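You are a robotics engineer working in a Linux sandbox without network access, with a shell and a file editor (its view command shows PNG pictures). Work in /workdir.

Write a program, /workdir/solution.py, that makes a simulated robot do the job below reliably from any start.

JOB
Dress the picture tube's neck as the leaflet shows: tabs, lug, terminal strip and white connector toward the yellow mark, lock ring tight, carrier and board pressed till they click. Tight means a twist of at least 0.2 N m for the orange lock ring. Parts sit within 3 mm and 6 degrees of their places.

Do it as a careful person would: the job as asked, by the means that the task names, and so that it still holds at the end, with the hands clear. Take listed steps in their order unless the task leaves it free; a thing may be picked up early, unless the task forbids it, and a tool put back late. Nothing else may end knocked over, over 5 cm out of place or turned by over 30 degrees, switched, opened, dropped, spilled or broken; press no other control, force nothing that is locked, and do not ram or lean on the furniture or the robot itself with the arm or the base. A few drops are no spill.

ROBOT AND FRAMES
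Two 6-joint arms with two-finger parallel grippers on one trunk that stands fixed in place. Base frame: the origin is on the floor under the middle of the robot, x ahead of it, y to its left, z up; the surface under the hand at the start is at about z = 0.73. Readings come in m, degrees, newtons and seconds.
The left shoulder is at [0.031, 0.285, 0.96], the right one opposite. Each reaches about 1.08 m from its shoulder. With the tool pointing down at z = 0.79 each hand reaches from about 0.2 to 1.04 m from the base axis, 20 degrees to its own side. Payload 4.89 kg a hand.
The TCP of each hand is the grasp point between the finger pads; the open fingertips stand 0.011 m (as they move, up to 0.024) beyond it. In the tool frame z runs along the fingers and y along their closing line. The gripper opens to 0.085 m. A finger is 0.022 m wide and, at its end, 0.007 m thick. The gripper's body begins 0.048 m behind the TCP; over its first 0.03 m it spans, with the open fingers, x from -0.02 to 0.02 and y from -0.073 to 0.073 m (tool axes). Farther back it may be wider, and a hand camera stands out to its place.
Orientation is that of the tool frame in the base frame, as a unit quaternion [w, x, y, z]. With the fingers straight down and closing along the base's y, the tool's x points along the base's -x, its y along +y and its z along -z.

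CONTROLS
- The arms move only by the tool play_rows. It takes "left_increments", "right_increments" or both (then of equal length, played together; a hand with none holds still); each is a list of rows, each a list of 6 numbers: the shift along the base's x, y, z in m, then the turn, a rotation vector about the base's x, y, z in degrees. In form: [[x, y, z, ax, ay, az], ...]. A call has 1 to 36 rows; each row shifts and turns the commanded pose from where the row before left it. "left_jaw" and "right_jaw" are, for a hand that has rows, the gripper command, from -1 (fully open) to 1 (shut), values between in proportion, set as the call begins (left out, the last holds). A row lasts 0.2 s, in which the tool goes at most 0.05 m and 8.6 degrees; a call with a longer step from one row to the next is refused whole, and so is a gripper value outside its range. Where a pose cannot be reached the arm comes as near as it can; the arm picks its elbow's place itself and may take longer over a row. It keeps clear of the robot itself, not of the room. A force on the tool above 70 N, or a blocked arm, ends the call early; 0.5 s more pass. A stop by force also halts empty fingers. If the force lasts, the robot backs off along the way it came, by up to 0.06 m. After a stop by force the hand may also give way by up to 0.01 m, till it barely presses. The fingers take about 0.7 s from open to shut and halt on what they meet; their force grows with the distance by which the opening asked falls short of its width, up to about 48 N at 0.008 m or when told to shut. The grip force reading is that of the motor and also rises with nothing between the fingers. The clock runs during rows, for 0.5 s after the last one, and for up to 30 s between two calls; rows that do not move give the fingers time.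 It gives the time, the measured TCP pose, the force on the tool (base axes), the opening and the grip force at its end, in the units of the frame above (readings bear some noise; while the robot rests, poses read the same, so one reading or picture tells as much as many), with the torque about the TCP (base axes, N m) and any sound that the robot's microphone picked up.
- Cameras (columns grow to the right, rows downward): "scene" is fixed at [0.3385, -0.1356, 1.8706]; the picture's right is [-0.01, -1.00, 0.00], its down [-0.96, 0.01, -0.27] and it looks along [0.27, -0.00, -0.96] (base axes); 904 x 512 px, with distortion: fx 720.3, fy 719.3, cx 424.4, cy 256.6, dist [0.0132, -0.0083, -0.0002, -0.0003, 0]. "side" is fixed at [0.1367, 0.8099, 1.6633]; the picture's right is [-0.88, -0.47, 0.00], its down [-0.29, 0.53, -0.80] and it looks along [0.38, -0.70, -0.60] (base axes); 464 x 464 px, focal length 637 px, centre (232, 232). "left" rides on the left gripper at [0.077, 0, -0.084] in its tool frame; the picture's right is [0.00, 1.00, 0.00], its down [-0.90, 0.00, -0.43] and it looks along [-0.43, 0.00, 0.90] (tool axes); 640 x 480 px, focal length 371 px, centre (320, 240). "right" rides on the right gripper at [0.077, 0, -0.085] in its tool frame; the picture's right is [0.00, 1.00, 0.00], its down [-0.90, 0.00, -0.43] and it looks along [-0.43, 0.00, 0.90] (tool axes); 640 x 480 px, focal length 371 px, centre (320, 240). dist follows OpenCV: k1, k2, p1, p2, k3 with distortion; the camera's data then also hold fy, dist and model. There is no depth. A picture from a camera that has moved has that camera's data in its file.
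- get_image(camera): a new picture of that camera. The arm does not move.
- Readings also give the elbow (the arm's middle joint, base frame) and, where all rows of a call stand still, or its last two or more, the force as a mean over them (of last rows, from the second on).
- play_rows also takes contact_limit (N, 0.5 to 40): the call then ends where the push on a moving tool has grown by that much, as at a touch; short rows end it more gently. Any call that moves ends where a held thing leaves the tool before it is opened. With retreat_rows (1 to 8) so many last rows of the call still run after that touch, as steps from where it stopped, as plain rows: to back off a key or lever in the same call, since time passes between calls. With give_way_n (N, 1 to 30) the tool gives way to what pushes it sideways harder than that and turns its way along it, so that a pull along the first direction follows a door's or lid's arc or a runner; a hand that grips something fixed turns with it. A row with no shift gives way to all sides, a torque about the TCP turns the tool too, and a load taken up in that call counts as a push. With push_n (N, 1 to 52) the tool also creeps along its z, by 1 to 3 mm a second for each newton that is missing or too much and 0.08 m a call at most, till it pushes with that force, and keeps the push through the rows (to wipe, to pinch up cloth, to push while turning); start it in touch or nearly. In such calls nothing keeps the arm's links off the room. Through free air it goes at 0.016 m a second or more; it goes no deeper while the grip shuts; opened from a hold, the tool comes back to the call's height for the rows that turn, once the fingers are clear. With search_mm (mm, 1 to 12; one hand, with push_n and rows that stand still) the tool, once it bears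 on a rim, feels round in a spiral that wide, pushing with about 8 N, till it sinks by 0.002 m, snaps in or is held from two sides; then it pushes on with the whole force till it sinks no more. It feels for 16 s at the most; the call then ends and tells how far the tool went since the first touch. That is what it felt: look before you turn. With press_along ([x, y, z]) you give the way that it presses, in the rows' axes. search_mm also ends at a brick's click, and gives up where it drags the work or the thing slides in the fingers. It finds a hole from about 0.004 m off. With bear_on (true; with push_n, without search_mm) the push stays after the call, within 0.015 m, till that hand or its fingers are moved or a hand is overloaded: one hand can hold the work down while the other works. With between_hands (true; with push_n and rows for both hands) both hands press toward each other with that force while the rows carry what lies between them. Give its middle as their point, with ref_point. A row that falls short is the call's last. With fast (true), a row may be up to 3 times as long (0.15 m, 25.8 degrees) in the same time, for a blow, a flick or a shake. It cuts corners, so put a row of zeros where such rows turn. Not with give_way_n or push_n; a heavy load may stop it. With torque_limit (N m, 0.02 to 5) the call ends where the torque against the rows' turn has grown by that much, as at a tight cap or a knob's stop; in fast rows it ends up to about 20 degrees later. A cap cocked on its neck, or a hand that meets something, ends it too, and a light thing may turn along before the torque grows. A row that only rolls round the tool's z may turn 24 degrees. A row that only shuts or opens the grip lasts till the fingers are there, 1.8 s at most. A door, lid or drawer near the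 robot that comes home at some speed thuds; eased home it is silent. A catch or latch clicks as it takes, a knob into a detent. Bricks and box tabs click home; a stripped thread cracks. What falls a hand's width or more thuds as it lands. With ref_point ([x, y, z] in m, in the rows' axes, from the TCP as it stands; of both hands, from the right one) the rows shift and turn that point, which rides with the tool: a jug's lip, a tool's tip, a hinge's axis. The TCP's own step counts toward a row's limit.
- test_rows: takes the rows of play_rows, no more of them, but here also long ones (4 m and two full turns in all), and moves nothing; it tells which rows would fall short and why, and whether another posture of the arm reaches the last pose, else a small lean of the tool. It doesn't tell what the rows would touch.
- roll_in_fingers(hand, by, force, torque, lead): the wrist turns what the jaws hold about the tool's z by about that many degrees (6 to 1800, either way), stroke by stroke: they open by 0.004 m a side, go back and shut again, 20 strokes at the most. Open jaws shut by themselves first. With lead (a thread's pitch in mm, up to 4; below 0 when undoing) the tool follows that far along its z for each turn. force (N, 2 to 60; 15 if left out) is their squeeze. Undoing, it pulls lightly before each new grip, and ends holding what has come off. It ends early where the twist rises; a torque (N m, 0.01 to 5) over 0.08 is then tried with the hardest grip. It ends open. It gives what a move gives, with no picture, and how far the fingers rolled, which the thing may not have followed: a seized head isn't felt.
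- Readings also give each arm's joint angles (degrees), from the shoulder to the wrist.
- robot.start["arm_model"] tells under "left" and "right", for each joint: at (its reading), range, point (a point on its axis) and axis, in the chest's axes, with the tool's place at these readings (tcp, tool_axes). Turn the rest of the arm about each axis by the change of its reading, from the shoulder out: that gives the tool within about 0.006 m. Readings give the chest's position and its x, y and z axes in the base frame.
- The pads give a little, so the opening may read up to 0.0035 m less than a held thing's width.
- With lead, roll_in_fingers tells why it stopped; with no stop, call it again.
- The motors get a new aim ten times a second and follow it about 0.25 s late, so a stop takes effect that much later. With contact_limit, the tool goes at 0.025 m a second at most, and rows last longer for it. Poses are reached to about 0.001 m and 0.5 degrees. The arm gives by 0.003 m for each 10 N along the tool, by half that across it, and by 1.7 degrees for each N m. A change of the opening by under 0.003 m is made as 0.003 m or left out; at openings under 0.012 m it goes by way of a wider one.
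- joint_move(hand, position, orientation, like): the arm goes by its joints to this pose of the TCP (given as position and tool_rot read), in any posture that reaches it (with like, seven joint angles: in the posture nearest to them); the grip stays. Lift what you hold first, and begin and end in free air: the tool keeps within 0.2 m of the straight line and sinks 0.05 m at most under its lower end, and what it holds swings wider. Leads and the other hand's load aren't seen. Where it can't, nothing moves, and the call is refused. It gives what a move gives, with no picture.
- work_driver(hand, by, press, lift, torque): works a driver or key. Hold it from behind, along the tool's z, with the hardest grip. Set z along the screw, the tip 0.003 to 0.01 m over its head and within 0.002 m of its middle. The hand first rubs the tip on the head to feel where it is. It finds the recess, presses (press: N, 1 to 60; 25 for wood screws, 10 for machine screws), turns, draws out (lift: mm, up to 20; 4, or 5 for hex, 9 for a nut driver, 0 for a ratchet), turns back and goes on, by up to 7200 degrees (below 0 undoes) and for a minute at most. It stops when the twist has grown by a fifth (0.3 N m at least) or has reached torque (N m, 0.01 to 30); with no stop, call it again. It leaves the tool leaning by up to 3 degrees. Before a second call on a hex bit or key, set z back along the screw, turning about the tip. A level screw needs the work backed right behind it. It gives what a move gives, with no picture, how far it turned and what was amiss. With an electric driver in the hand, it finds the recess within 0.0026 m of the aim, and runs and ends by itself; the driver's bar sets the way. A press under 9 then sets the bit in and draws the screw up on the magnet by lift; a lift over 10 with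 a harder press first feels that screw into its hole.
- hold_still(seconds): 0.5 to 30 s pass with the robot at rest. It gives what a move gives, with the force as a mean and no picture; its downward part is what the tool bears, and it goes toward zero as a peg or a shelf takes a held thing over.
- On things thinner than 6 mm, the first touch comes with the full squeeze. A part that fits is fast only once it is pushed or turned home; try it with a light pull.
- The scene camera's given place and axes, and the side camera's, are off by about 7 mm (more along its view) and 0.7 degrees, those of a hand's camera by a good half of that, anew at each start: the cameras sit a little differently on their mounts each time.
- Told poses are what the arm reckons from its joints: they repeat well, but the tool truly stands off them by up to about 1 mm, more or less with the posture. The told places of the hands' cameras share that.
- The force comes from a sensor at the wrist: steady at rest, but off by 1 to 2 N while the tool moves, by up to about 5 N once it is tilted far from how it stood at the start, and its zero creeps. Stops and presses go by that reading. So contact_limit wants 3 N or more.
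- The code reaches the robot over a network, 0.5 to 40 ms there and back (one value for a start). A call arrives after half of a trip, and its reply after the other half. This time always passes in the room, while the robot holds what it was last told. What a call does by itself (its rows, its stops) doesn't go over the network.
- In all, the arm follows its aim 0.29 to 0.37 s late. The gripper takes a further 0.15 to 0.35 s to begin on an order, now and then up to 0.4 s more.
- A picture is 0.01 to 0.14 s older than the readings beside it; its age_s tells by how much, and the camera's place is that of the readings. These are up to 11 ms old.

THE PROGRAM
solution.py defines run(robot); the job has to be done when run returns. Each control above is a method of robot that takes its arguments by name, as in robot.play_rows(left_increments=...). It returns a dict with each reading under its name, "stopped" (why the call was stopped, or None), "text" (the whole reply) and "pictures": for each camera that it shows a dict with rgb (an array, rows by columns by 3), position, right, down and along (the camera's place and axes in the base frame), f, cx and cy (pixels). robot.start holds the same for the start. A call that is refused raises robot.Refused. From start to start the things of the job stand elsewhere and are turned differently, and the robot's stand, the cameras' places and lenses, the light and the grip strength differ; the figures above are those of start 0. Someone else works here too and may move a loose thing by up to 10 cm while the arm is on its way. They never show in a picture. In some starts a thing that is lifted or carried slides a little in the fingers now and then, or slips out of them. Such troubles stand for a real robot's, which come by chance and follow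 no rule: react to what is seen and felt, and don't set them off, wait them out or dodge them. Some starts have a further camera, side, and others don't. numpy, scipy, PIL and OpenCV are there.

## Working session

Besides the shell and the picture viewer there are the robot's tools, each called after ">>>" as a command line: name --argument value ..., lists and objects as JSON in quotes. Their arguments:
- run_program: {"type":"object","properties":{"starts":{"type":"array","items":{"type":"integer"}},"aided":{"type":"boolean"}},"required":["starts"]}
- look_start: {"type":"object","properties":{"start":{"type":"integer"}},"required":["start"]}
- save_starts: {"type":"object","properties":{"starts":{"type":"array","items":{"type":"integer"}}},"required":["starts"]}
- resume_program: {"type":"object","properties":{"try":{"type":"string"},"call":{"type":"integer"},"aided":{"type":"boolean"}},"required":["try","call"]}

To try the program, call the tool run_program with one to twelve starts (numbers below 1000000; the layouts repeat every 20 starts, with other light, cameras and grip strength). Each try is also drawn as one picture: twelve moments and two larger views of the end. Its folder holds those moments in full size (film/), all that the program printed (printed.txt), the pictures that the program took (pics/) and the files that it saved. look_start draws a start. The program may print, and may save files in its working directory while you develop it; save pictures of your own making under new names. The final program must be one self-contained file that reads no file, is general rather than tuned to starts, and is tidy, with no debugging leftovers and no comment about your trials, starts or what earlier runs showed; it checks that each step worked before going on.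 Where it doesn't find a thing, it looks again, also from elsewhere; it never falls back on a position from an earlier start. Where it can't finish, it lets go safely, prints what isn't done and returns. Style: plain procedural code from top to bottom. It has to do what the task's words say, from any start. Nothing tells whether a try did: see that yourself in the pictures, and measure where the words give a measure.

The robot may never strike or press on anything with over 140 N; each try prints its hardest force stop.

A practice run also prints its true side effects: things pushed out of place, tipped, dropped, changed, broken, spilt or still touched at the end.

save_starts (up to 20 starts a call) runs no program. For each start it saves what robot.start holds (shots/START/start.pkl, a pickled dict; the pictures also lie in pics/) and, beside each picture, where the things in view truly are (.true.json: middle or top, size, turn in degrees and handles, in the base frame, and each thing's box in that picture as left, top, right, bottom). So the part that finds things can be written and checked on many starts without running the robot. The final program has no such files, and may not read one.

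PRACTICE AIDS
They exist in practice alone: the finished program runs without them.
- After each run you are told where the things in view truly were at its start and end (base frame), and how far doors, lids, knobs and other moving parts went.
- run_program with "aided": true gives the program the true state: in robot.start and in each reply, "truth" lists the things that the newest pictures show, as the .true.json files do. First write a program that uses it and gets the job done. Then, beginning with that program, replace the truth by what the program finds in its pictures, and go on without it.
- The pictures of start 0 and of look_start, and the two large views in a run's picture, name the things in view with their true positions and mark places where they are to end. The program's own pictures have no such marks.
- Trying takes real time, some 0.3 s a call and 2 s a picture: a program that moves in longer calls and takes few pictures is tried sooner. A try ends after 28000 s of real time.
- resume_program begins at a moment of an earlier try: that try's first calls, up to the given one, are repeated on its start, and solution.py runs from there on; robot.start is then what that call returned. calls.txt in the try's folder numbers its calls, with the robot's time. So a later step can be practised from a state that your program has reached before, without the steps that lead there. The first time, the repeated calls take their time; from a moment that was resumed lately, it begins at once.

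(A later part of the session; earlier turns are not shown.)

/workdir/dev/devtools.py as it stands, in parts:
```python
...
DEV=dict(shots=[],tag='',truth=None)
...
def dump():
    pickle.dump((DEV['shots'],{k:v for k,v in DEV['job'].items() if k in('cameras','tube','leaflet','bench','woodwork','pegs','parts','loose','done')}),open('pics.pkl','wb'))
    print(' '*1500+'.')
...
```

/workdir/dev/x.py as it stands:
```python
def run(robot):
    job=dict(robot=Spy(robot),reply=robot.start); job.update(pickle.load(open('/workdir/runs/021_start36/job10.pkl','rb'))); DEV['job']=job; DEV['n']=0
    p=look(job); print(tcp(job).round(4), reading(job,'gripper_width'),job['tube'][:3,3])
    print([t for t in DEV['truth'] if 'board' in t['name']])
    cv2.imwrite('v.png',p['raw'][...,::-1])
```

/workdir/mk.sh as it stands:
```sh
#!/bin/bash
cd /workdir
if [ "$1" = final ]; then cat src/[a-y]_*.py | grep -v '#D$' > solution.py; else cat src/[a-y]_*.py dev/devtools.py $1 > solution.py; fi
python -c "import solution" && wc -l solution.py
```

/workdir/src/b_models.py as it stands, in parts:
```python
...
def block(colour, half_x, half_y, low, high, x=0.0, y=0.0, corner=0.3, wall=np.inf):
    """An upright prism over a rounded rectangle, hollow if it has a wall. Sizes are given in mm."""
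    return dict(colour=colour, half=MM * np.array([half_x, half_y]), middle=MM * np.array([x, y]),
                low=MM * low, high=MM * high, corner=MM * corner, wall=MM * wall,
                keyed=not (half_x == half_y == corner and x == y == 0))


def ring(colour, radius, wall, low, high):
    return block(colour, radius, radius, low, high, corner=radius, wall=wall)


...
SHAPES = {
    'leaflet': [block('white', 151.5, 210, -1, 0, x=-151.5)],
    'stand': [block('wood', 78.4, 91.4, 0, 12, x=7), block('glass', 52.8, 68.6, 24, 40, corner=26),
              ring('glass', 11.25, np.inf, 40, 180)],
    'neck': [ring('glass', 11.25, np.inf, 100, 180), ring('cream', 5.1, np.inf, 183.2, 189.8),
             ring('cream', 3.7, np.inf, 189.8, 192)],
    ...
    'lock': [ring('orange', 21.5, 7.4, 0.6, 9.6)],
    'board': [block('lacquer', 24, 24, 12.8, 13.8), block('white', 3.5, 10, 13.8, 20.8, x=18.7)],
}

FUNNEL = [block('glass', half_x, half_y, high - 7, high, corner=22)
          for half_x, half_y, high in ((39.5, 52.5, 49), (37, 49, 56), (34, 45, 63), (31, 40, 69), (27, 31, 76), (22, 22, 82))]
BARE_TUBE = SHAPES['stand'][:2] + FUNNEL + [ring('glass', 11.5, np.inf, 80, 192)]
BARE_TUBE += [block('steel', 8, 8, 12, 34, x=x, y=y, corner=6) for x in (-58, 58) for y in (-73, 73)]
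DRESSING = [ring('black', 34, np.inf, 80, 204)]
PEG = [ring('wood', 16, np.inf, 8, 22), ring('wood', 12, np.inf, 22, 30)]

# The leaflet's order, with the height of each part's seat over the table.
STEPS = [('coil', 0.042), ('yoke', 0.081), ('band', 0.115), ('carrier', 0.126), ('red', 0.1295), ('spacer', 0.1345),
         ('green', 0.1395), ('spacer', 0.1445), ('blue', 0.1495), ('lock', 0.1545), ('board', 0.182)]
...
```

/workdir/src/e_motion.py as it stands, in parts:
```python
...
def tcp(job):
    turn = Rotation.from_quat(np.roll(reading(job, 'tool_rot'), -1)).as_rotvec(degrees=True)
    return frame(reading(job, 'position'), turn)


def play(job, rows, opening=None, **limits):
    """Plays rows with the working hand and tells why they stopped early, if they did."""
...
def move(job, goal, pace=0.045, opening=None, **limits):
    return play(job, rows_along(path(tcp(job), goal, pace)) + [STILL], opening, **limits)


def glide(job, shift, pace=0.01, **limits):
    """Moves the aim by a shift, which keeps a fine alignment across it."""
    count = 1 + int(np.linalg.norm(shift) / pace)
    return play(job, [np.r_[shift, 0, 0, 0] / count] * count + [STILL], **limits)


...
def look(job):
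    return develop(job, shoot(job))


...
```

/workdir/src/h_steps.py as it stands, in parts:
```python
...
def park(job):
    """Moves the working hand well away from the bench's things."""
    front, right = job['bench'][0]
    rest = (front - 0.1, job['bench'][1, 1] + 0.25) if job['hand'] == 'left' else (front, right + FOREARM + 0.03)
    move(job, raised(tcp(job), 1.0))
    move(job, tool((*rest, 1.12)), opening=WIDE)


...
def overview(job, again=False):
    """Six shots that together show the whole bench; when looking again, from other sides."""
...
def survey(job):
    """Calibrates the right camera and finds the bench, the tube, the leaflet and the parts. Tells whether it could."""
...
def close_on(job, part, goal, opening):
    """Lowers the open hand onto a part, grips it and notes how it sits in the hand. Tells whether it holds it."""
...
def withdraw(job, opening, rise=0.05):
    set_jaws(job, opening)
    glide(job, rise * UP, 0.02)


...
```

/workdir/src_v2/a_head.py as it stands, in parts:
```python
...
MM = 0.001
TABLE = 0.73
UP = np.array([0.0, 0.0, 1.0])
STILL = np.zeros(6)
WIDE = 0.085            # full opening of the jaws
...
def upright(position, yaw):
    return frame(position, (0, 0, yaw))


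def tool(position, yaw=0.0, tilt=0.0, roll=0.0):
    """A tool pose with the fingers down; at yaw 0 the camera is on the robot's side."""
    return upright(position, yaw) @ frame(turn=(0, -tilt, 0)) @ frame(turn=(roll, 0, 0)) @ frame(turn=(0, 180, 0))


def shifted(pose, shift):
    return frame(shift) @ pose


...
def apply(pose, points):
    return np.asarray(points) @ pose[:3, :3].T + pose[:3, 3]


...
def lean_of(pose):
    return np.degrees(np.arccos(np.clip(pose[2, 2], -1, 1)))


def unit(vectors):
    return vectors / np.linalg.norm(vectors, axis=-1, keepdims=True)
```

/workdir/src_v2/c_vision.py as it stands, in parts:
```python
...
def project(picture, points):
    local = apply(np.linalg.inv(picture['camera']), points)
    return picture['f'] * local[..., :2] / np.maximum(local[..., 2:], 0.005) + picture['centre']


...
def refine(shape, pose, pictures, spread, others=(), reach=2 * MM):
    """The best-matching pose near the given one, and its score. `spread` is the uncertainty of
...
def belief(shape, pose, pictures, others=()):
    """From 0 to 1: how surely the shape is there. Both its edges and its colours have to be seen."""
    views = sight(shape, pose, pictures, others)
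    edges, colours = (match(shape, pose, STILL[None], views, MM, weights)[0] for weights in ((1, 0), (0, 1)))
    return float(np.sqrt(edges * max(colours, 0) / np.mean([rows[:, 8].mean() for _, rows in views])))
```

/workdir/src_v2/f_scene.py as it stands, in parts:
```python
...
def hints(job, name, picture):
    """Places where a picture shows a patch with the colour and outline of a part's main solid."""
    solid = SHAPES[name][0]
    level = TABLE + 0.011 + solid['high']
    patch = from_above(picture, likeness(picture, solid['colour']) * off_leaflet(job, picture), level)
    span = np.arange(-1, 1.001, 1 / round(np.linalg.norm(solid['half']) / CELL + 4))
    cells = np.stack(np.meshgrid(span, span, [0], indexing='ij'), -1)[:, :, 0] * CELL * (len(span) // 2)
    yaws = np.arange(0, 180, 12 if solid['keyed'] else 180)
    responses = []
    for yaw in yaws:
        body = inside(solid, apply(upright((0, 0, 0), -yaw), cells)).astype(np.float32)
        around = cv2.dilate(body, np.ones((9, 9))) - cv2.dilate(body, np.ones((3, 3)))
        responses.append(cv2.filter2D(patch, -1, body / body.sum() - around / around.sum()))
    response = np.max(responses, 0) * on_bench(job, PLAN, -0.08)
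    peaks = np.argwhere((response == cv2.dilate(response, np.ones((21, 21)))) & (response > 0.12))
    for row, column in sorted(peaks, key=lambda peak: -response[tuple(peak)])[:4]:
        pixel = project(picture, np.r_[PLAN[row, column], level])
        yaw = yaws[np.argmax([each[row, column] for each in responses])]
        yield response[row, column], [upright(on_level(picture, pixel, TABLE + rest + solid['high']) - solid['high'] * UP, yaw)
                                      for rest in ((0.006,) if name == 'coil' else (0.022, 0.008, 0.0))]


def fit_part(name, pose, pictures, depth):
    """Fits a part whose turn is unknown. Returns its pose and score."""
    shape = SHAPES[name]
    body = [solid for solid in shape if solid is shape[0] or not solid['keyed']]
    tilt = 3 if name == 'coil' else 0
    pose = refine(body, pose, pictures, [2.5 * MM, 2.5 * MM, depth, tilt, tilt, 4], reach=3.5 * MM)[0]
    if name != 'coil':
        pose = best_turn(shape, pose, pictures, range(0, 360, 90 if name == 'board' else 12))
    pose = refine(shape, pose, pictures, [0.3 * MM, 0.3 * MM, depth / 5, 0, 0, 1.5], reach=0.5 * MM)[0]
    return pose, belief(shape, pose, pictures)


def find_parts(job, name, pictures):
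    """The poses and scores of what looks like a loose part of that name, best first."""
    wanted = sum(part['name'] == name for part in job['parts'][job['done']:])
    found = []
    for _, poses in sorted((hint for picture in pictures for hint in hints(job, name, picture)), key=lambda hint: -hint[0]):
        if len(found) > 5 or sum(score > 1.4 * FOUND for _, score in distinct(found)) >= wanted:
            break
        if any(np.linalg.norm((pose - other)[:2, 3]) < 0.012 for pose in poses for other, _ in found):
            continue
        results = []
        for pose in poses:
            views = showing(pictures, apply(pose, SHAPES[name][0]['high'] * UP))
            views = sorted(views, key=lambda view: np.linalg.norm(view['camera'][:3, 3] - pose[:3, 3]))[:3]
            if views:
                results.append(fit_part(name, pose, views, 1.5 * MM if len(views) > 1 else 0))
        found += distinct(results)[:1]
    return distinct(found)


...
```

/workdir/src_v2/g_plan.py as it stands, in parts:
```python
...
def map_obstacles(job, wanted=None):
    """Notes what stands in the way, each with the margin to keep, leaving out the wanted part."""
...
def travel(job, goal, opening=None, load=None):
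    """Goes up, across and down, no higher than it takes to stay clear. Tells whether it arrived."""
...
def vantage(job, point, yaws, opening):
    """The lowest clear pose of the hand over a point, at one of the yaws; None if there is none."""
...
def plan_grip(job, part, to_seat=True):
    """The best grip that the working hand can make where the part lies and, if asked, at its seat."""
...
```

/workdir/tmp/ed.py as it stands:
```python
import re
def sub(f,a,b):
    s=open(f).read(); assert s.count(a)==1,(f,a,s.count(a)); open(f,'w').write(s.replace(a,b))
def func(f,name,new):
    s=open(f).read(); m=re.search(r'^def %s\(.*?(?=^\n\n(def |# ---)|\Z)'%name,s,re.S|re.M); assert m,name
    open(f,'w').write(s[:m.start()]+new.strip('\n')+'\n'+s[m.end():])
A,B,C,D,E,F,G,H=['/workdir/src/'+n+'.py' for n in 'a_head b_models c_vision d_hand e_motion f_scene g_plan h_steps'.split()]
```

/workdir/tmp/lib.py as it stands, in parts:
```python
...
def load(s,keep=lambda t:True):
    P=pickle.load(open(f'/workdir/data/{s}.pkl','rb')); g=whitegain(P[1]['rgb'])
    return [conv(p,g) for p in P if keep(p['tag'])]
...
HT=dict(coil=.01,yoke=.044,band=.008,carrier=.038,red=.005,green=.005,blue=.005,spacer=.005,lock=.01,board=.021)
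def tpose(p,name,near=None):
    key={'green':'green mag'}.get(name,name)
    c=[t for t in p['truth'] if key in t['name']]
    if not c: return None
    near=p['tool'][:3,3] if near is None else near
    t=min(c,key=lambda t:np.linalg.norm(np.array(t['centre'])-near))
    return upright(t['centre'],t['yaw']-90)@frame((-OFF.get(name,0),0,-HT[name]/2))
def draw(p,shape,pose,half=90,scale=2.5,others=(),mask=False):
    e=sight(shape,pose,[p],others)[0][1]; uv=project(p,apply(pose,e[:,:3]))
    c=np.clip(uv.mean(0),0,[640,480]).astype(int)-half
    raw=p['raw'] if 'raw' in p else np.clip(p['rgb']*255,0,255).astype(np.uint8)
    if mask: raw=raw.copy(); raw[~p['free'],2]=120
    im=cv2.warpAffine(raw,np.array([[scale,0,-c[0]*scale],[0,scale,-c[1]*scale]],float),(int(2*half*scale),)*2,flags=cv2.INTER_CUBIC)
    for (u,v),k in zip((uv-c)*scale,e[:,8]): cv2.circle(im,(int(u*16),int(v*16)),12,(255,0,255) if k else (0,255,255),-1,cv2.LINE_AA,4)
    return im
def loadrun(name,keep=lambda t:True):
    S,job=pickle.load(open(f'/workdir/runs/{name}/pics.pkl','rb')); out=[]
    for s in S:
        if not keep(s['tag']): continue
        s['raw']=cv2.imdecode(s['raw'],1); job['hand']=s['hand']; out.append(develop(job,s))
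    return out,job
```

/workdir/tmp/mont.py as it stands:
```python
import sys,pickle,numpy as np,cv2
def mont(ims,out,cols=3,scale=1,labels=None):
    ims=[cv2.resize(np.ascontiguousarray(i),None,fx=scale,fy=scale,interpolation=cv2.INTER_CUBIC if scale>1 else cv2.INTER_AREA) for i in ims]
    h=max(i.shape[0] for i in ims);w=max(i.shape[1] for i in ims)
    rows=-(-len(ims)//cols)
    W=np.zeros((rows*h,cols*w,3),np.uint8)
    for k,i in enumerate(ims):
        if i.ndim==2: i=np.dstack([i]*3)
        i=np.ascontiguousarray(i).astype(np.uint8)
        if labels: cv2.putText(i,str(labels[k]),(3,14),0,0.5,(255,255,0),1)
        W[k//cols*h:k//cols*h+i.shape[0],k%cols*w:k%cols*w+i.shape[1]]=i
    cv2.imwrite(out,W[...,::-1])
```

```bash
cd /workdir; cat > dev/drop.py <<'E'
def _run(robot):
    job = dict(robot=robot, reply=robot.start, hand='right', cameras={}, clicks=0, done=0,
               parts=[dict(name=name, seat=seat, pose=None, hold=None, screwed=0.0) for name, seat in STEPS])
    survey(job); rng=np.random.default_rng(int(job['tube'][0,3]*1e7)%1000)
    pickle.dump({k:v for k,v in job.items() if k not in('robot','reply','obstacles')},open('job0.pkl','wb'))
    for part in (job['parts'][10],job['parts'][1]):
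        for k in range(8):
            map_obstacles(job,part)
            plan=plan_grip(job,part,False)
            if plan is None: print('DROP no plan'); break
            goal=part['pose']@plan['grip']; travel(job,shifted(goal,.03*UP),plan['opening'])
            if not close_on(job,part,goal,plan['opening']): print('DROP no grip'); withdraw(job,WIDE); break
            h=rng.uniform(.08,.22); glide(job,h*UP,.025)
            a=rng.uniform(0,6.28); t=rng.uniform(3,20)
            play(job,[[0,0,0,t/3*np.cos(a),t/3*np.sin(a),0]]*3+[STILL])
            d=unit((job['tube']-tcp(job))[:3,3]*[1,1,0])*rng.choice([0,.012,.02])*(h>.17)
            play(job,[[*d,0,0,4]]*4+[STILL]*8,WIDE)
            move(job,tool((*tcp(job)[:2,3],1.05)))
            T=[t for t in robot.get_image(camera='right')['truth'] if part['name'] in t['name']]
            print('DROP',part['name'],DEV['n'],'h %.2f tilt %.0f v %.3f'%(h,t,np.linalg.norm(d)),part['pose'][:2,3].round(3),[(t['centre'],t['yaw'],t['tilt']) for t in T])
            if not T or T[0]['tilt']>12: break
            part['pose']=tpose(T,part['name'],np.zeros(3))
    park(job)
E
./mk.sh dev/drop.py
```

```text
1492 solution.py
```

>>> run_program --starts '[25,29,30,33]' --aided true

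```text
start 25: the program ran to its end; ended at 154 s after 97 calls; force stops 0; side effects: none; picture: runs/023_start25/film.png
truly, at the start (base frame, m): black degaussing coil middle [0.859, -0.445, 0.741], turned 11.0 degrees; copper deflection yoke middle [0.76, 0.005, 0.752], turned -20.0 degrees; steel clamp band middle [0.596, 0.03, 0.756], turned -130.0 degrees; red magnet ring middle [0.677, -0.322, 0.754], turned -40.0 degrees; white spacer ring middle [0.599, 0.103, 0.754], turned -90.0 degrees; green magnet ring middle [0.675, 0.024, 0.754], turned -65.0 degrees; white spacer ring middle [0.681, -0.393, 0.754], turned -90.0 degrees; blue magnet ring middle [0.594, -0.313, 0.754], turned -125.0 degrees; black ring carrier middle [0.681, 0.103, 0.771], turned 90.0 degrees; orange lock ring middle [0.599, -0.393, 0.757], turned 90.0 degrees; green neck board middle [0.765, 0.1, 0.74], turned -70.0 degrees
truly, at the end (base frame, m): black degaussing coil middle [0.859, -0.445, 0.741], turned 11.0 degrees; copper deflection yoke middle [0.739, -0.023, 0.755], turned -43.0 degrees; steel clamp band middle [0.596, 0.03, 0.756], turned -130.0 degrees; red magnet ring middle [0.677, -0.322, 0.754], turned -40.0 degrees; white spacer ring middle [0.599, 0.103, 0.754], turned -90.0 degrees; green magnet ring middle [0.675, 0.024, 0.754], turned -65.0 degrees; white spacer ring middle [0.681, -0.393, 0.754], turned -90.0 degrees; blue magnet ring middle [0.594, -0.313, 0.754], turned -125.0 degrees; black ring carrier middle [0.68, 0.103, 0.771], turned 91.0 degrees; orange lock ring middle [0.599, -0.393, 0.757], turned 90.0 degrees; green neck board middle [0.735, 0.109, 0.742], turned -169.0 degrees; folded teal t-shirt middle [0.533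, 0.383, 0.759], turned -89.0 degrees; folded teal t-shirt middle [0.541, 0.386, 0.739], turned -91.0 degrees
  loose []
tube [ 0.6805 -0.145   0.7304] [-0.1  0.3  0.6] -180.0 leaflet [ 0.8   -0.099] [ 0.516 -0.594  0.996  0.204] 0.5 0.48
  take board yaw 20 lean 0 off [-0.3  0.7 -0.3] 
   >> 45 ['heard: thud']
DROP board 47 h 0.18 tilt 11 v 0.000 [0.766 0.1  ] [([0.76, 0.113, 0.74], 57.0, 0)]
  take board yaw -33 lean 0 off [-0.3  0.  -0.5] 
   >> 62 ['heard: thud']
DROP board 64 h 0.17 tilt 18 v 0.000 [0.76  0.113] [([0.765, 0.124, 0.74], 14.0, 0)]
  take board yaw 104 lean 0 off [ 0.  -0.9  0.1] 
   >> 79 ['heard: thud']
DROP board 81 h 0.13 tilt 12 v 0.000 [0.765 0.124] [([0.735, 0.109, 0.742], -169.0, 168)]
  take yoke yaw 70 lean 0 off [-0.4  0.6 -0. ] 
   >> 93 ['heard: thud']
DROP yoke 95 h 0.17 tilt 6 v 0.000 [0.761 0.005] [([0.739, -0.023, 0.755], -43.0, 140)]
real 142 cpu 16
                                                                                                                                                                                                                                                                                                                                                                                                                                                                                                                                                                                                                                                                                                                                                                                                                                                                                                                                                                                                                                                                                                                                                                                                                                                                                                                                                                                                                                                                                                                                                            .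

start 29: the program ran to its end; ended at 126 s after 83 calls; force stops 0; side effects: none; picture: runs/023_start29/film.png
truly, at the start (base frame, m): black degaussing coil middle [0.854, -0.431, 0.742], turned -153.0 degrees; copper deflection yoke middle [0.76, 0.005, 0.752], turned -20.0 degrees; steel clamp band middle [0.596, 0.029, 0.756], turned -130.0 degrees; red magnet ring middle [0.677, -0.322, 0.754], turned -40.0 degrees; white spacer ring middle [0.599, 0.103, 0.754], turned -90.0 degrees; green magnet ring middle [0.675, 0.024, 0.754], turned -65.0 degrees; white spacer ring middle [0.681, -0.393, 0.754], turned -90.0 degrees; blue magnet ring middle [0.594, -0.313, 0.754], turned -125.0 degrees; black ring carrier middle [0.681, 0.103, 0.771], turned 90.0 degrees; orange lock ring middle [0.599, -0.393, 0.757], turned 90.0 degrees; green neck board middle [0.565, -0.045, 0.74], turned -69.0 degrees
truly, at the end (base frame, m): black degaussing coil middle [0.854, -0.431, 0.742], turned -153.0 degrees; copper deflection yoke middle [0.774, -0.021, 0.754], turned -176.0 degrees; steel clamp band middle [0.596, 0.029, 0.756], turned -130.0 degrees; red magnet ring middle [0.677, -0.322, 0.754], turned -40.0 degrees; white spacer ring middle [0.599, 0.103, 0.754], turned -90.0 degrees; green magnet ring middle [0.675, 0.024, 0.754], turned -65.0 degrees; white spacer ring middle [0.681, -0.393, 0.754], turned -90.0 degrees; blue magnet ring middle [0.594, -0.313, 0.754], turned -125.0 degrees; black ring carrier middle [0.681, 0.103, 0.771], turned 90.0 degrees; orange lock ring middle [0.599, -0.393, 0.757], turned 90.0 degrees; green neck board middle [0.578, -0.127, 0.74], turned 47.0 degrees; folded teal t-shirt middle [0.534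, 0.383, 0.759], turned -89.0 degrees; folded teal t-shirt middle [0.541, 0.386, 0.739], turned -91.0 degrees
  loose []
tube [ 0.6805 -0.1451  0.7297] [ 0.1 -0.1  0.5] -180.0 leaflet [ 0.799 -0.101] [ 0.516 -0.594  0.994  0.204] 0.51 0.49
  take board yaw -69 lean 0 off [-0.5 -0.3  0.3] 
   >> 47 ['heard: thud']
DROP board 49 h 0.21 tilt 5 v 0.000 [ 0.565 -0.045] [([0.578, -0.127, 0.74], 47.0, 0)]
DROP no plan
  take yoke yaw 70 lean 0 off [-0.1  0.1  0.3] 
   >> 63 ['heard: thud']
DROP yoke 65 h 0.20 tilt 12 v 0.020 [0.761 0.005] [([0.752, 0.046, 0.752], -107.0, 0)]
  take yoke yaw -17 lean 0 off [-0.3  0.2 -0.1] 
   >> 79 ['heard: thud']
DROP yoke 81 h 0.16 tilt 14 v 0.000 [0.752 0.046] [([0.774, -0.021, 0.754], -176.0, 130)]
real 125 cpu 16
                                                                                                                                                                                                                                                                                                                                                                                                                                                                                                                                                                                                                                                                                                                                                                                                                                                                                                                                                                                                                                                                                                                                                                                                                                                                                                                                                                                                                                                                                                                                                            .

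start 30: the program ran to its end; ended at 254 s after 147 calls; force stops 0; side effects: crt yoke was dropped, not set down; picture: runs/023_start30/film.png
truly, at the start (base frame, m): black degaussing coil middle [0.778, -0.589, 0.735], turned -13.0 degrees; copper deflection yoke middle [0.71, -0.095, 0.752], turned -20.0 degrees; steel clamp band middle [0.546, -0.071, 0.756], turned -130.0 degrees; red magnet ring middle [0.627, -0.422, 0.754], turned -40.0 degrees; white spacer ring middle [0.549, 0.003, 0.754], turned -90.0 degrees; green magnet ring middle [0.625, -0.076, 0.754], turned -65.0 degrees; white spacer ring middle [0.631, -0.493, 0.754], turned -90.0 degrees; blue magnet ring middle [0.544, -0.413, 0.754], turned -125.0 degrees; black ring carrier middle [0.631, 0.003, 0.771], turned 90.0 degrees; orange lock ring middle [0.549, -0.493, 0.757], turned 90.0 degrees; green neck board middle [0.685, 0.061, 0.74], turned -80.0 degrees; folded teal t-shirt middle [0.484, 0.283, 0.759], turned -89.0 degrees
truly, at the end (base frame, m): black degaussing coil middle [0.778, -0.589, 0.735], turned -13.0 degrees; copper deflection yoke middle [0.706, -0.071, 0.752], turned 2.0 degrees; steel clamp band middle [0.546, -0.071, 0.756], turned -130.0 degrees; red magnet ring middle [0.627, -0.422, 0.754], turned -40.0 degrees; white spacer ring middle [0.549, 0.003, 0.754], turned -90.0 degrees; green magnet ring middle [0.625, -0.076, 0.754], turned -65.0 degrees; white spacer ring middle [0.631, -0.493, 0.754], turned -90.0 degrees; blue magnet ring middle [0.544, -0.413, 0.754], turned -125.0 degrees; black ring carrier middle [0.631, 0.003, 0.771], turned 99.0 degrees; orange lock ring middle [0.549, -0.493, 0.757], turned 90.0 degrees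; green neck board middle [0.761, 0.046, 0.737], turned -2.0 degrees; folded teal t-shirt middle [0.484, 0.283, 0.759], turned -89.0 degrees; folded teal t-shirt middle [0.491, 0.286, 0.739], turned -91.0 degrees
[-0.3  0.  -0.5] 
DROP board 55 h 0.14 tilt 19 v 0.000 [0.653 0.054] [([0.76, 0.046, 0.739], -4.0, 170)]
  take yoke yaw 70 lean 0 off [-0.4  0.2  0.1] 
DROP yoke 71 h 0.08 tilt 13 v 0.000 [ 0.71  -0.096] [([0.715, -0.125, 0.752], -14.0, 0)]
  take yoke yaw 76 lean 0 off [ 1.  -0.1 -0.5] 
DROP yoke 87 h 0.09 tilt 9 v 0.000 [ 0.715 -0.125] [([0.717, -0.126, 0.752], 32.0, 0)]
  take yoke yaw 122 lean 0 off [0.2 0.1 0. ] 
DROP yoke 103 h 0.16 tilt 3 v 0.000 [ 0.717 -0.126] [([0.717, -0.101, 0.752], 98.0, 0)]
  take yoke yaw -127 lean 0 off [ 0.4 -0.4  0. ] 
DROP yoke 119 h 0.15 tilt 15 v 0.000 [ 0.717 -0.101] [([0.703, -0.105, 0.752], 115.0, 0)]
  take yoke yaw -125 lean 0 off [-0.2 -0.9 -0.3] 
   >> 133 ['heard: thud']
DROP yoke 135 h 0.20 tilt 16 v 0.020 [ 0.703 -0.105] [([0.715, -0.061, 0.752], -123.0, 0)]
  take yoke yaw -33 lean 0 off [ 0.1  0.2 -0.4] 
   >> 143 ['heard: thud']
DROP yoke 145 h 0.20 tilt 9 v 0.012 [ 0.715 -0.061] [([0.706, -0.071, 0.752], 2.0, 180)]
real 222 cpu 22
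                                                                                                                                                                                                                                                                                                                                                                                                                                                                                                                                                                                                                                                                                                                                                                                                                                                                                                                                                                                                                                                                                                                                                                                                                                                                                                                                                                                                                                                                                                                                                            .

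start 33: the program ran to its end; ended at 107 s after 66 calls; force stops 0; side effects: none; picture: runs/023_start33/film.png
truly, at the start (base frame, m): black degaussing coil middle [0.837, -0.431, 0.742], turned 119.0 degrees; copper deflection yoke middle [0.76, 0.005, 0.752], turned -20.0 degrees; steel clamp band middle [0.596, 0.03, 0.756], turned -130.0 degrees; red magnet ring middle [0.677, -0.322, 0.754], turned -40.0 degrees; white spacer ring middle [0.599, 0.103, 0.754], turned -90.0 degrees; green magnet ring middle [0.675, 0.024, 0.754], turned -65.0 degrees; white spacer ring middle [0.681, -0.393, 0.754], turned -90.0 degrees; blue magnet ring middle [0.594, -0.313, 0.754], turned -125.0 degrees; black ring carrier middle [0.681, 0.103, 0.771], turned 90.0 degrees; orange lock ring middle [0.599, -0.393, 0.757], turned 90.0 degrees; green neck board middle [0.748, 0.085, 0.74], turned -149.0 degrees; folded teal t-shirt middle [0.533, 0.383, 0.759], turned -89.0 degrees; folded teal t-shirt middle [0.541, 0.386, 0.739], turned -91.0 degrees
truly, at the end (base frame, m): black degaussing coil middle [0.837, -0.431, 0.742], turned 119.0 degrees; copper deflection yoke middle [0.776, -0.046, 0.755], turned 45.0 degrees; steel clamp band middle [0.596, 0.03, 0.756], turned -130.0 degrees; red magnet ring middle [0.677, -0.322, 0.754], turned -40.0 degrees; white spacer ring middle [0.599, 0.103, 0.754], turned -90.0 degrees; green magnet ring middle [0.675, 0.024, 0.754], turned -65.0 degrees; white spacer ring middle [0.681, -0.393, 0.754], turned -90.0 degrees; blue magnet ring middle [0.594, -0.313, 0.754], turned -125.0 degrees; black ring carrier middle [0.681, 0.103, 0.771], turned 90.0 degrees; orange lock ring middle [0.599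, -0.393, 0.757], turned 90.0 degrees; green neck board middle [0.761, 0.236, 0.737], turned 125.0 degrees; folded teal t-shirt middle [0.533, 0.383, 0.759], turned -89.0 degrees; folded teal t-shirt middle [0.541, 0.386, 0.739], turned -91.0 degrees
  loose []
tube [ 0.6805 -0.1457  0.7298] [-0.   0.   0.3] 180.0 leaflet [ 0.803 -0.095] [ 0.516 -0.594  0.994  0.204] 0.51 0.47
  take board yaw 31 lean 0 off [-0.1 -0.8  0.1] 
   >> 46 ['heard: thud']
DROP board 48 h 0.11 tilt 20 v 0.000 [0.749 0.084] [([0.761, 0.236, 0.737], 125.0, 170)]
  take yoke yaw 70 lean 0 off [-0.4  0.1  0.2] 
   >> 62 ['heard: thud']
DROP yoke 64 h 0.13 tilt 10 v 0.000 [0.761 0.004] [([0.776, -0.046, 0.755], 45.0, 143)]
real 106 cpu 16
                                                                                                                                                                                                                                                                                                                                                                                                                                                                                                                                                                                                                                                                                                                                                                                                                                                                                                                                                                                                                                                                                                                                                                                                                                                                                                                                                                                                                                                                                                                                                            .
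```

```bash
cd /workdir; for f in runs/023*/printed.txt; do echo $f; grep -E "DROP|Error|left the" $f | cut -c1-150; done
```

```text
runs/023_start25/printed.txt
DROP board 47 h 0.18 tilt 11 v 0.000 [0.766 0.1  ] [([0.76, 0.113, 0.74], 57.0, 0)]
DROP board 64 h 0.17 tilt 18 v 0.000 [0.76  0.113] [([0.765, 0.124, 0.74], 14.0, 0)]
DROP board 81 h 0.13 tilt 12 v 0.000 [0.765 0.124] [([0.735, 0.109, 0.742], -169.0, 168)]
DROP yoke 95 h 0.17 tilt 6 v 0.000 [0.761 0.005] [([0.739, -0.023, 0.755], -43.0, 140)]
runs/023_start29/printed.txt
DROP board 49 h 0.21 tilt 5 v 0.000 [ 0.565 -0.045] [([0.578, -0.127, 0.74], 47.0, 0)]
DROP no plan
DROP yoke 65 h 0.20 tilt 12 v 0.020 [0.761 0.005] [([0.752, 0.046, 0.752], -107.0, 0)]
DROP yoke 81 h 0.16 tilt 14 v 0.000 [0.752 0.046] [([0.774, -0.021, 0.754], -176.0, 130)]
runs/023_start30/printed.txt
DROP board 41 h 0.16 tilt 15 v 0.000 [0.686 0.06 ] [([0.653, 0.054, 0.74], 4.0, 0)]
DROP board 55 h 0.14 tilt 19 v 0.000 [0.653 0.054] [([0.76, 0.046, 0.739], -4.0, 170)]
DROP yoke 71 h 0.08 tilt 13 v 0.000 [ 0.71  -0.096] [([0.715, -0.125, 0.752], -14.0, 0)]
DROP yoke 87 h 0.09 tilt 9 v 0.000 [ 0.715 -0.125] [([0.717, -0.126, 0.752], 32.0, 0)]
DROP yoke 103 h 0.16 tilt 3 v 0.000 [ 0.717 -0.126] [([0.717, -0.101, 0.752], 98.0, 0)]
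DROP yoke 119 h 0.15 tilt 15 v 0.000 [ 0.717 -0.101] [([0.703, -0.105, 0.752], 115.0, 0)]
DROP yoke 135 h 0.20 tilt 16 v 0.020 [ 0.703 -0.105] [([0.715, -0.061, 0.752], -123.0, 0)]
DROP yoke 145 h 0.20 tilt 9 v 0.012 [ 0.715 -0.061] [([0.706, -0.071, 0.752], 2.0, 180)]
runs/023_start33/printed.txt
DROP board 48 h 0.11 tilt 20 v 0.000 [0.749 0.084] [([0.761, 0.236, 0.737], 125.0, 170)]
DROP yoke 64 h 0.13 tilt 10 v 0.000 [0.761 0.004] [([0.776, -0.046, 0.755], 45.0, 143)]
```

```bash
cd /workdir; cat > dev/tipview.py <<'E'
import glob,os
def _run(robot):
    job = dict(robot=robot, reply=robot.start)
    job.update(pickle.load(open('/workdir/runs/023_start%d/job0.pkl'%S,'rb'))); DEV['job']=job
    overview(job); overview(job,True)
    for n in ('yoke','board'):
        c=[t['centre'] for s in DEV['shots'] for t in s['truth'] if n in t['name']][-1]
        DEV['tag']=n; map_obstacles(job)
        for yaws in ([-110,-80,-55],[0,20,-20],[110,80,55]):
            pose=vantage(job,np.array([c[0],c[1],.83]),yaws,WIDE)
            if pose is not None: travel(job,pose,WIDE); look(job)
E
echo "S=25" > dev/x.py; cat dev/tipview.py >> dev/x.py; sed -i "s/^S=25/S=None/; s/    job.update(pickle/    S={154:25,126:29,254:30,107:33}[min((154,126,254,107),key=lambda t:abs(t-robot.start['time_s']))]\n    job.update(pickle/" dev/x.py; ./mk.sh dev/x.py
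```

```text
1482 solution.py
```

>>> resume_program --try "023_start25" --call 97 --aided true

```text
start 25: the program ran to its end; ended at 208 s after 44 calls; force stops 0; side effects: none; picture: runs/024_start25/film.png
truly, at the start (base frame, m): black degaussing coil middle [0.859, -0.445, 0.741], turned 11.0 degrees; copper deflection yoke middle [0.76, 0.005, 0.752], turned -20.0 degrees; steel clamp band middle [0.596, 0.03, 0.756], turned -130.0 degrees; red magnet ring middle [0.677, -0.322, 0.754], turned -40.0 degrees; white spacer ring middle [0.599, 0.103, 0.754], turned -90.0 degrees; green magnet ring middle [0.675, 0.024, 0.754], turned -65.0 degrees; white spacer ring middle [0.681, -0.393, 0.754], turned -90.0 degrees; blue magnet ring middle [0.594, -0.313, 0.754], turned -125.0 degrees; black ring carrier middle [0.681, 0.103, 0.771], turned 90.0 degrees; orange lock ring middle [0.599, -0.393, 0.757], turned 90.0 degrees; green neck board middle [0.765, 0.1, 0.74], turned -70.0 degrees
truly, at the end (base frame, m): black degaussing coil middle [0.859, -0.445, 0.741], turned 11.0 degrees; copper deflection yoke middle [0.739, -0.023, 0.755], turned -43.0 degrees; steel clamp band middle [0.596, 0.03, 0.756], turned -130.0 degrees; red magnet ring middle [0.677, -0.322, 0.754], turned -40.0 degrees; white spacer ring middle [0.599, 0.103, 0.754], turned -90.0 degrees; green magnet ring middle [0.675, 0.024, 0.754], turned -65.0 degrees; white spacer ring middle [0.681, -0.393, 0.754], turned -90.0 degrees; blue magnet ring middle [0.594, -0.313, 0.754], turned -125.0 degrees; black ring carrier middle [0.68, 0.103, 0.771], turned 91.0 degrees; orange lock ring middle [0.599, -0.393, 0.757], turned 90.0 degrees; green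 neck board middle [0.735, 0.109, 0.742], turned -169.0 degrees; picture tube leaflet middle [0.894, -0.1, 0.863], turned -90.0 degrees; folded teal t-shirt middle [0.533, 0.383, 0.759], turned -89.0 degrees; folded teal t-shirt middle [0.541, 0.386, 0.739], turned -91.0 degrees
real 43 cpu 1
                                                                                                                                                                                                                                                                                                                                                                                                                                                                                                                                                                                                                                                                                                                                                                                                                                                                                                                                                                                                                                                                                                                                                                                                                                                                                                                                                                                                                                                                                                                                                            .
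```

>>> resume_program --try "023_start30" --call 147 --aided true

```text
start 30: the program ran to its end; ended at 307 s after 46 calls; force stops 0; side effects: crt yoke was dropped, not set down; picture: runs/025_start30/film.png
truly, at the start (base frame, m): black degaussing coil middle [0.778, -0.589, 0.735], turned -13.0 degrees; copper deflection yoke middle [0.71, -0.095, 0.752], turned -20.0 degrees; steel clamp band middle [0.546, -0.071, 0.756], turned -130.0 degrees; red magnet ring middle [0.627, -0.422, 0.754], turned -40.0 degrees; white spacer ring middle [0.549, 0.003, 0.754], turned -90.0 degrees; green magnet ring middle [0.625, -0.076, 0.754], turned -65.0 degrees; white spacer ring middle [0.631, -0.493, 0.754], turned -90.0 degrees; blue magnet ring middle [0.544, -0.413, 0.754], turned -125.0 degrees; black ring carrier middle [0.631, 0.003, 0.771], turned 90.0 degrees; orange lock ring middle [0.549, -0.493, 0.757], turned 90.0 degrees; green neck board middle [0.685, 0.061, 0.74], turned -80.0 degrees; folded teal t-shirt middle [0.484, 0.283, 0.759], turned -89.0 degrees
truly, at the end (base frame, m): black degaussing coil middle [0.778, -0.589, 0.735], turned -13.0 degrees; copper deflection yoke middle [0.706, -0.071, 0.752], turned 2.0 degrees; steel clamp band middle [0.546, -0.071, 0.756], turned -130.0 degrees; red magnet ring middle [0.627, -0.422, 0.754], turned -40.0 degrees; white spacer ring middle [0.549, 0.003, 0.754], turned -90.0 degrees; green magnet ring middle [0.625, -0.076, 0.754], turned -65.0 degrees; white spacer ring middle [0.631, -0.493, 0.754], turned -90.0 degrees; blue magnet ring middle [0.544, -0.413, 0.754], turned -125.0 degrees; black ring carrier middle [0.631, 0.003, 0.771], turned 99.0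 degrees; orange lock ring middle [0.549, -0.493, 0.757], turned 90.0 degrees; green neck board middle [0.761, 0.046, 0.737], turned -2.0 degrees; picture tube leaflet middle [0.85, -0.191, 0.863], turned -90.0 degrees; folded teal t-shirt middle [0.484, 0.283, 0.759], turned -89.0 degrees; folded teal t-shirt middle [0.491, 0.286, 0.739], turned -91.0 degrees
real 42 cpu 1
                                                                                                                                                                                                                                                                                                                                                                                                                                                                                                                                                                                                                                                                                                                                                                                                                                                                                                                                                                                                                                                                                                                                                                                                                                                                                                                                                                                                                                                                                                                                                            .
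```

>>> resume_program --try "023_start33" --call 66 --aided true

```text
start 33: the program ran to its end; ended at 161 s after 62 calls; force stops 0; side effects: none; picture: runs/026_start33/film.png
truly, at the start (base frame, m): black degaussing coil middle [0.837, -0.431, 0.742], turned 119.0 degrees; copper deflection yoke middle [0.76, 0.005, 0.752], turned -20.0 degrees; steel clamp band middle [0.596, 0.03, 0.756], turned -130.0 degrees; red magnet ring middle [0.677, -0.322, 0.754], turned -40.0 degrees; white spacer ring middle [0.599, 0.103, 0.754], turned -90.0 degrees; green magnet ring middle [0.675, 0.024, 0.754], turned -65.0 degrees; white spacer ring middle [0.681, -0.393, 0.754], turned -90.0 degrees; blue magnet ring middle [0.594, -0.313, 0.754], turned -125.0 degrees; black ring carrier middle [0.681, 0.103, 0.771], turned 90.0 degrees; orange lock ring middle [0.599, -0.393, 0.757], turned 90.0 degrees; green neck board middle [0.748, 0.085, 0.74], turned -149.0 degrees; folded teal t-shirt middle [0.533, 0.383, 0.759], turned -89.0 degrees; folded teal t-shirt middle [0.541, 0.386, 0.739], turned -91.0 degrees
truly, at the end (base frame, m): black degaussing coil middle [0.837, -0.431, 0.742], turned 119.0 degrees; copper deflection yoke middle [0.776, -0.046, 0.755], turned 45.0 degrees; steel clamp band middle [0.596, 0.03, 0.756], turned -130.0 degrees; red magnet ring middle [0.677, -0.322, 0.754], turned -40.0 degrees; white spacer ring middle [0.599, 0.103, 0.754], turned -90.0 degrees; green magnet ring middle [0.675, 0.024, 0.754], turned -65.0 degrees; white spacer ring middle [0.681, -0.393, 0.754], turned -90.0 degrees; blue magnet ring middle [0.594, -0.313, 0.754], turned -125.0 degrees; black ring carrier middle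 [0.681, 0.103, 0.771], turned 90.0 degrees; orange lock ring middle [0.599, -0.393, 0.757], turned 90.0 degrees; green neck board middle [0.761, 0.236, 0.737], turned 125.0 degrees; folded teal t-shirt middle [0.533, 0.383, 0.759], turned -89.0 degrees; folded teal t-shirt middle [0.541, 0.386, 0.739], turned -91.0 degrees; picture tube leaflet middle [0.897, -0.095, 0.863], turned -90.0 degrees
real 47 cpu 1
                                                                                                                                                                                                                                                                                                                                                                                                                                                                                                                                                                                                                                                                                                                                                                                                                                                                                                                                                                                                                                                                                                                                                                                                                                                                                                                                                                                                                                                                                                                                                            .
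```

```bash
cd /workdir; cat > tmp/t.py <<'E'
exec(open('/workdir/tmp/lib.py').read())
ims=[]
for r in ('024_start25','025_start30','026_start33'):
    P,job=loadrun(r,lambda t:t.split(' ')[0] in('yoke','board'))
    for p in P:
        c=[t['centre'] for t in p['truth'] if p['tag'].split()[0] in t['name']]
        if not c: ims.append(np.zeros((220,220,3),np.uint8)); continue
        u=project(p,np.array(c[0])); s=1.35
        ims.append(cv2.warpAffine(p['raw'],np.array([[s,0,110-u[0]*s],[0,s,110-u[1]*s]]),(220,220),flags=cv2.INTER_CUBIC))
mont(ims,'tmp/m.png',6)
E
python tmp/t.py
```

```text
(no output)
```

View /workdir/tmp/m.png

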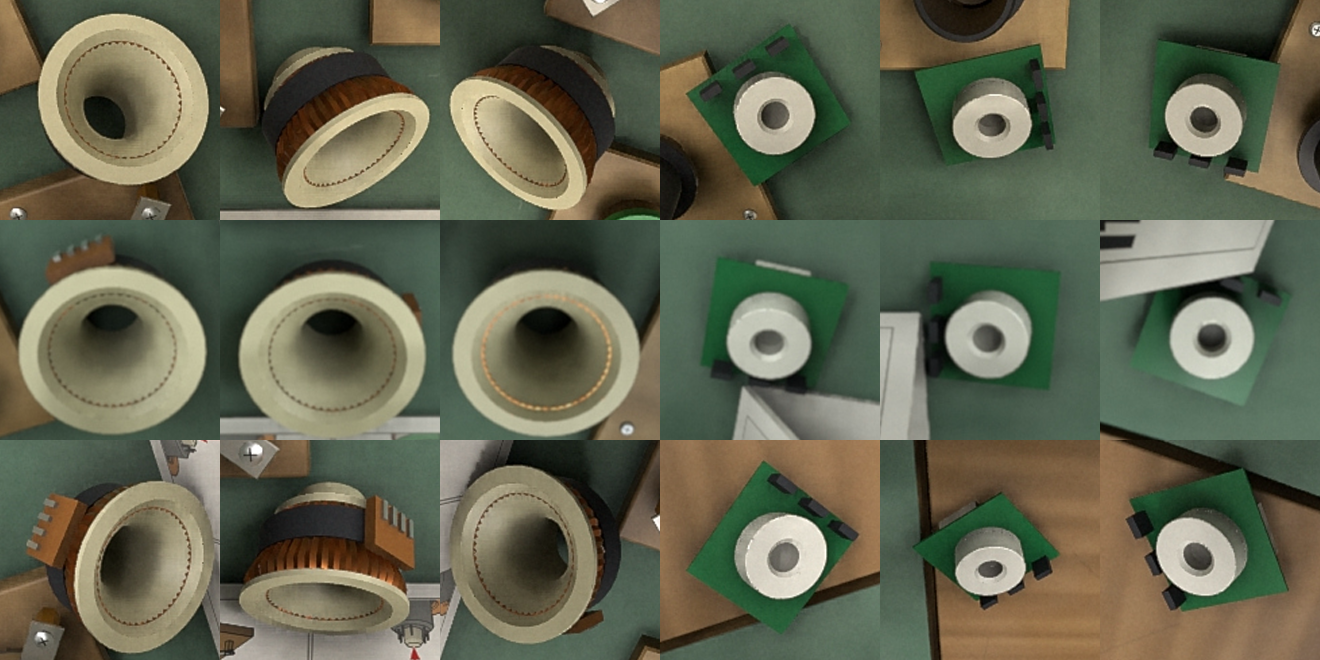

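```bash
cd /workdir; python - <<'E'
exec(open('tmp/ed.py').read())
sub(B,"""x=18.7)],
}
""","""x=18.7)],
    # A part that has slipped out of the fingers may lie upside down. Its frame is then at the middle of its top.
    'overturned yoke': [ring('cream', 29, np.inf, -3, -0.3), ring('copper', 26.5, np.inf, -12, -3),
                        ring('charcoal', 25, np.inf, -23.5, -12)],
    'overturned board': [block('lacquer', 24, 24, -13.6, -12.6), ring('white', 11, 6.5, -12.6, -0.3)],
}
OVERTURNED = {'overturned yoke': 'yoke', 'overturned board': 'board'}
# How high a loose part's frame may lie over the table (on a peg, a peg board or the bench), and how far it may lean.
RESTS = {name: (0.022, 0.008, 0.0) for name in SHAPES} | {'coil': (0.006,), 'overturned yoke': (0.042,), 'overturned board': (0.019,)}
LEANS = {name: 0 for name in SHAPES} | {'coil': 3, 'overturned yoke': 25, 'overturned board': 8}
""")
sub(F,"level = TABLE + 0.011 + solid['high']","level = TABLE + np.mean(RESTS[name]) + solid['high']")
sub(F,"for rest in ((0.006,) if name == 'coil' else (0.022, 0.008, 0.0))]","for rest in RESTS[name]]")
sub(F,"""    tilt = 3 if name == 'coil' else 0
    pose = refine(body, pose, pictures, [2.5 * MM, 2.5 * MM, depth, tilt, tilt, 4], reach=3.5 * MM)[0]
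    if name != 'coil':
""","""    spread = np.array([2.5 * MM, 2.5 * MM, depth, LEANS[name], LEANS[name], 4])
    if name in OVERTURNED:
        pose = refine(body, pose, pictures, spread * [2, 2, 1, 1, 1, 1], reach=8 * MM)[0]
    pose = refine(body, pose, pictures, spread, reach=3.5 * MM)[0]
    if not LEANS[name]:
""")
sub(F,"wanted = sum(part['name'] == name for part in job['parts'][job['done']:])","wanted = max(1, sum(part['name'] == name for part in job['parts'][job['done']:]))")
E
cat > tmp/t_over.py <<'E'
exec(open('/workdir/tmp/lib.py').read())
import time
ims=[]
for r in sys.argv[1:]:
    PP,job=loadrun(r,lambda t:'overview' in t); job['done']=0
    for P in (PP[:6],PP[6:12]):
      if not P: continue
      out=[]
      for n in ('yoke','board'):
        c=np.array([t['centre']+[t['tilt']] for p in P for t in p['truth'] if n in t['name']][0])
        for m in (n,'overturned '+n):
            f=find_parts(job,m,P); h=HT[n]/2*(1 if m==n else -1)
            out.append(' '.join('%.2f%s'%(s,'(%.0f,%.0f,%.0f;%.0f)'%(*((apply(q,h*UP)-c[:3])/MM),lean_of(q)-min(c[3],180-c[3])) if np.linalg.norm(q[:2,3]-c[:2])<.035 else 'x') for q,s in f[:1]) or '-')
      print(r,' | '.join(out),flush=True)
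E
(python tmp/t_over.py 024_start25 025_start30 026_start33 > tmp/o1.txt 2>&1 & python tmp/t_over.py 021_start25 021_start30 021_start35 021_start39 020_start14 020_start12 018_start11 > tmp/o2.txt 2>&1; wait); cat tmp/o[12].txt
```

```text
024_start25 0.17(4,3,24;-40) | 0.41(1,-0,2;1) | 0.29(3,-0,-2;-12) | 0.34(3,-0,-2;-1)
024_start25 0.18(7,3,17;-40) | 0.47(0,-0,2;0) | 0.32(2,0,-1;-12) | 0.41(2,0,2;1)
025_start30 0.13(0,0,-11;0) | 0.55(2,-0,0;3) | 0.29(-3,-0,1;-10) | 0.36(-1,-0,4;-3)
025_start30 0.13(5,-8,10;0) | 0.57(2,-0,-1;1) | 0.33(0,1,-7;-10) | 0.39(-0,0,1;-2)
026_start33 0.18(5,-2,25;-37) | 0.25(1,-2,-0;-3) | 0.31(4,1,-5;-10) | 0.42(3,-1,-3;6)
026_start33 0.16(5,-2,20;-37) | 0.34(1,-2,0;-2) | 0.30(2,-6,3;-10) | 0.37(2,2,2;-6)
021_start25 0.43(0,0,2;0) | 0.40(-0,5,-18;28) | 0.53(0,0,2;0) | 0.36(1,0,7;3)
021_start30 0.40(1,-0,1;0) | 0.36(0,4,-20;29) | 0.49(1,-0,0;0) | 0.33(1,-0,6;4)
021_start30 0.12(17,1,-45;0) | 0.16(24,-6,-69;32) | 0.49(1,0,-2;0) | 0.36(1,0,3;6)
021_start35 0.39(-0,1,0;0) | 0.30(8,2,-18;32) | 0.48(-0,-0,1;0) | 0.37(-0,-0,6;5)
021_start39 0.45(0,0,0;0) | 0.40(1,5,-19;28) | 0.47(1,1,-1;0) | 0.33(0,1,4;3)
020_start14 0.42(-1,0,2;0) | 0.36(-1,5,-18;28) | 0.45(0,1,1;0) | 0.33(0,1,5;1)
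020_start14 0.12(3,-3,-42;0) | 0.16(13,4,-43;35) | 0.39(0,2,-1;0) | 0.26(0,1,-3;32)
020_start12 0.47(-0,0,1;0) | 0.42(-0,5,-19;29) | 0.42(-2,-1,3;0) | 0.34(-3,-1,8;4)
018_start11 0.38(0,0,-1;0) | 0.39(-4,-5,-23;30) | 0.41(-1,0,1;0) | 0.32(-2,-0,6;9)
```

```bash
cd /workdir; cat > tmp/t.py <<'E'
exec(open('/workdir/tmp/lib.py').read())
ims=[]
for r in ('024_start25','025_start30','026_start33'):
  for n in ('yoke','board'):
    P,job=loadrun(r,lambda t:t.split(' ')[0]==n); m='overturned '+n
    c=np.array([t['centre'] for p in P for t in p['truth'] if n in t['name']][0])
    pose,s=max((fit_part(m,upright((*c[:2],TABLE+RESTS[m][0]),y),P,1.5*MM) for y in (0,22,45,67)),key=lambda f:f[1])
    print(r,n,pose[:3,3].round(4),round(lean_of(pose)),round(s,2),[round(belief([k],pose,P,[o for o in SHAPES[m] if o is not k]),2) for k in SHAPES[m][:2]],end=' ')
    for p in P:
        ims.append(draw(p,SHAPES[m],pose,half=75 if n=='yoke' else 55,scale=110/(75 if n=='yoke' else 55)))
        a=np.radians(np.arange(0,360,20)); R=.026 if n=='yoke' else .0085
        u=project(p,apply(pose,np.c_[R*np.cos(a),R*np.sin(a),0*a])).round().astype(int)
        print(np.median(cv2.cvtColor(np.nan_to_num(np.exp(p['tone'])-.1),cv2.COLOR_RGB2HSV)[u[:,1],u[:,0]],0).astype(float).round(2).tolist(),end='')
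    print()
mont(ims,'tmp/m.png',6)
E
python tmp/t.py 2>&1 | tail
```

```text
/workdir/src/c_vision.py:176: RuntimeWarning: Mean of empty slice.
  return float(np.sqrt(edges * max(colours, 0) / np.mean([rows[:, 8].mean() for _, rows in views])))
numpy/_core/_methods.py:144: RuntimeWarning: invalid value encountered in scalar divide
  ret = ret.dtype.type(ret / rcount)
024_start25 yoke [ 0.7491 -0.0122  0.7732] 40 0.6 [0.76, nan] [52.93, 0.16, 0.74][53.15, 0.16, 0.76][51.85, 0.17, 0.79]
024_start25 board [0.7383 0.11   0.7529] 13 0.51 [0.65, 0.14] [60.17, 0.03, 0.75][67.0, 0.03, 0.69][63.56, 0.03, 0.72]
025_start30 yoke [ 0.7071 -0.0704  0.7744] 1 0.67 [0.82, 0.0] [52.61, 0.15, 0.75][52.87, 0.15, 0.7][52.4, 0.12, 0.73]
025_start30 board [0.7605 0.0444 0.748 ] 11 0.43 [0.55, 0.09] [76.28, 0.02, 0.74][74.22, 0.02, 0.72][77.56, 0.02, 0.79]
026_start33 yoke [ 0.7899 -0.0489  0.7737] 37 0.49 [0.67, 0.35] [52.24, 0.19, 0.57][51.7, 0.17, 0.54][52.1, 0.19, 0.54]
026_start33 board [0.7641 0.2359 0.7486] 11 0.5 [0.65, 0.07] [84.11, 0.02, 0.86][75.92, 0.02, 0.76][79.09, 0.02, 0.79]
```

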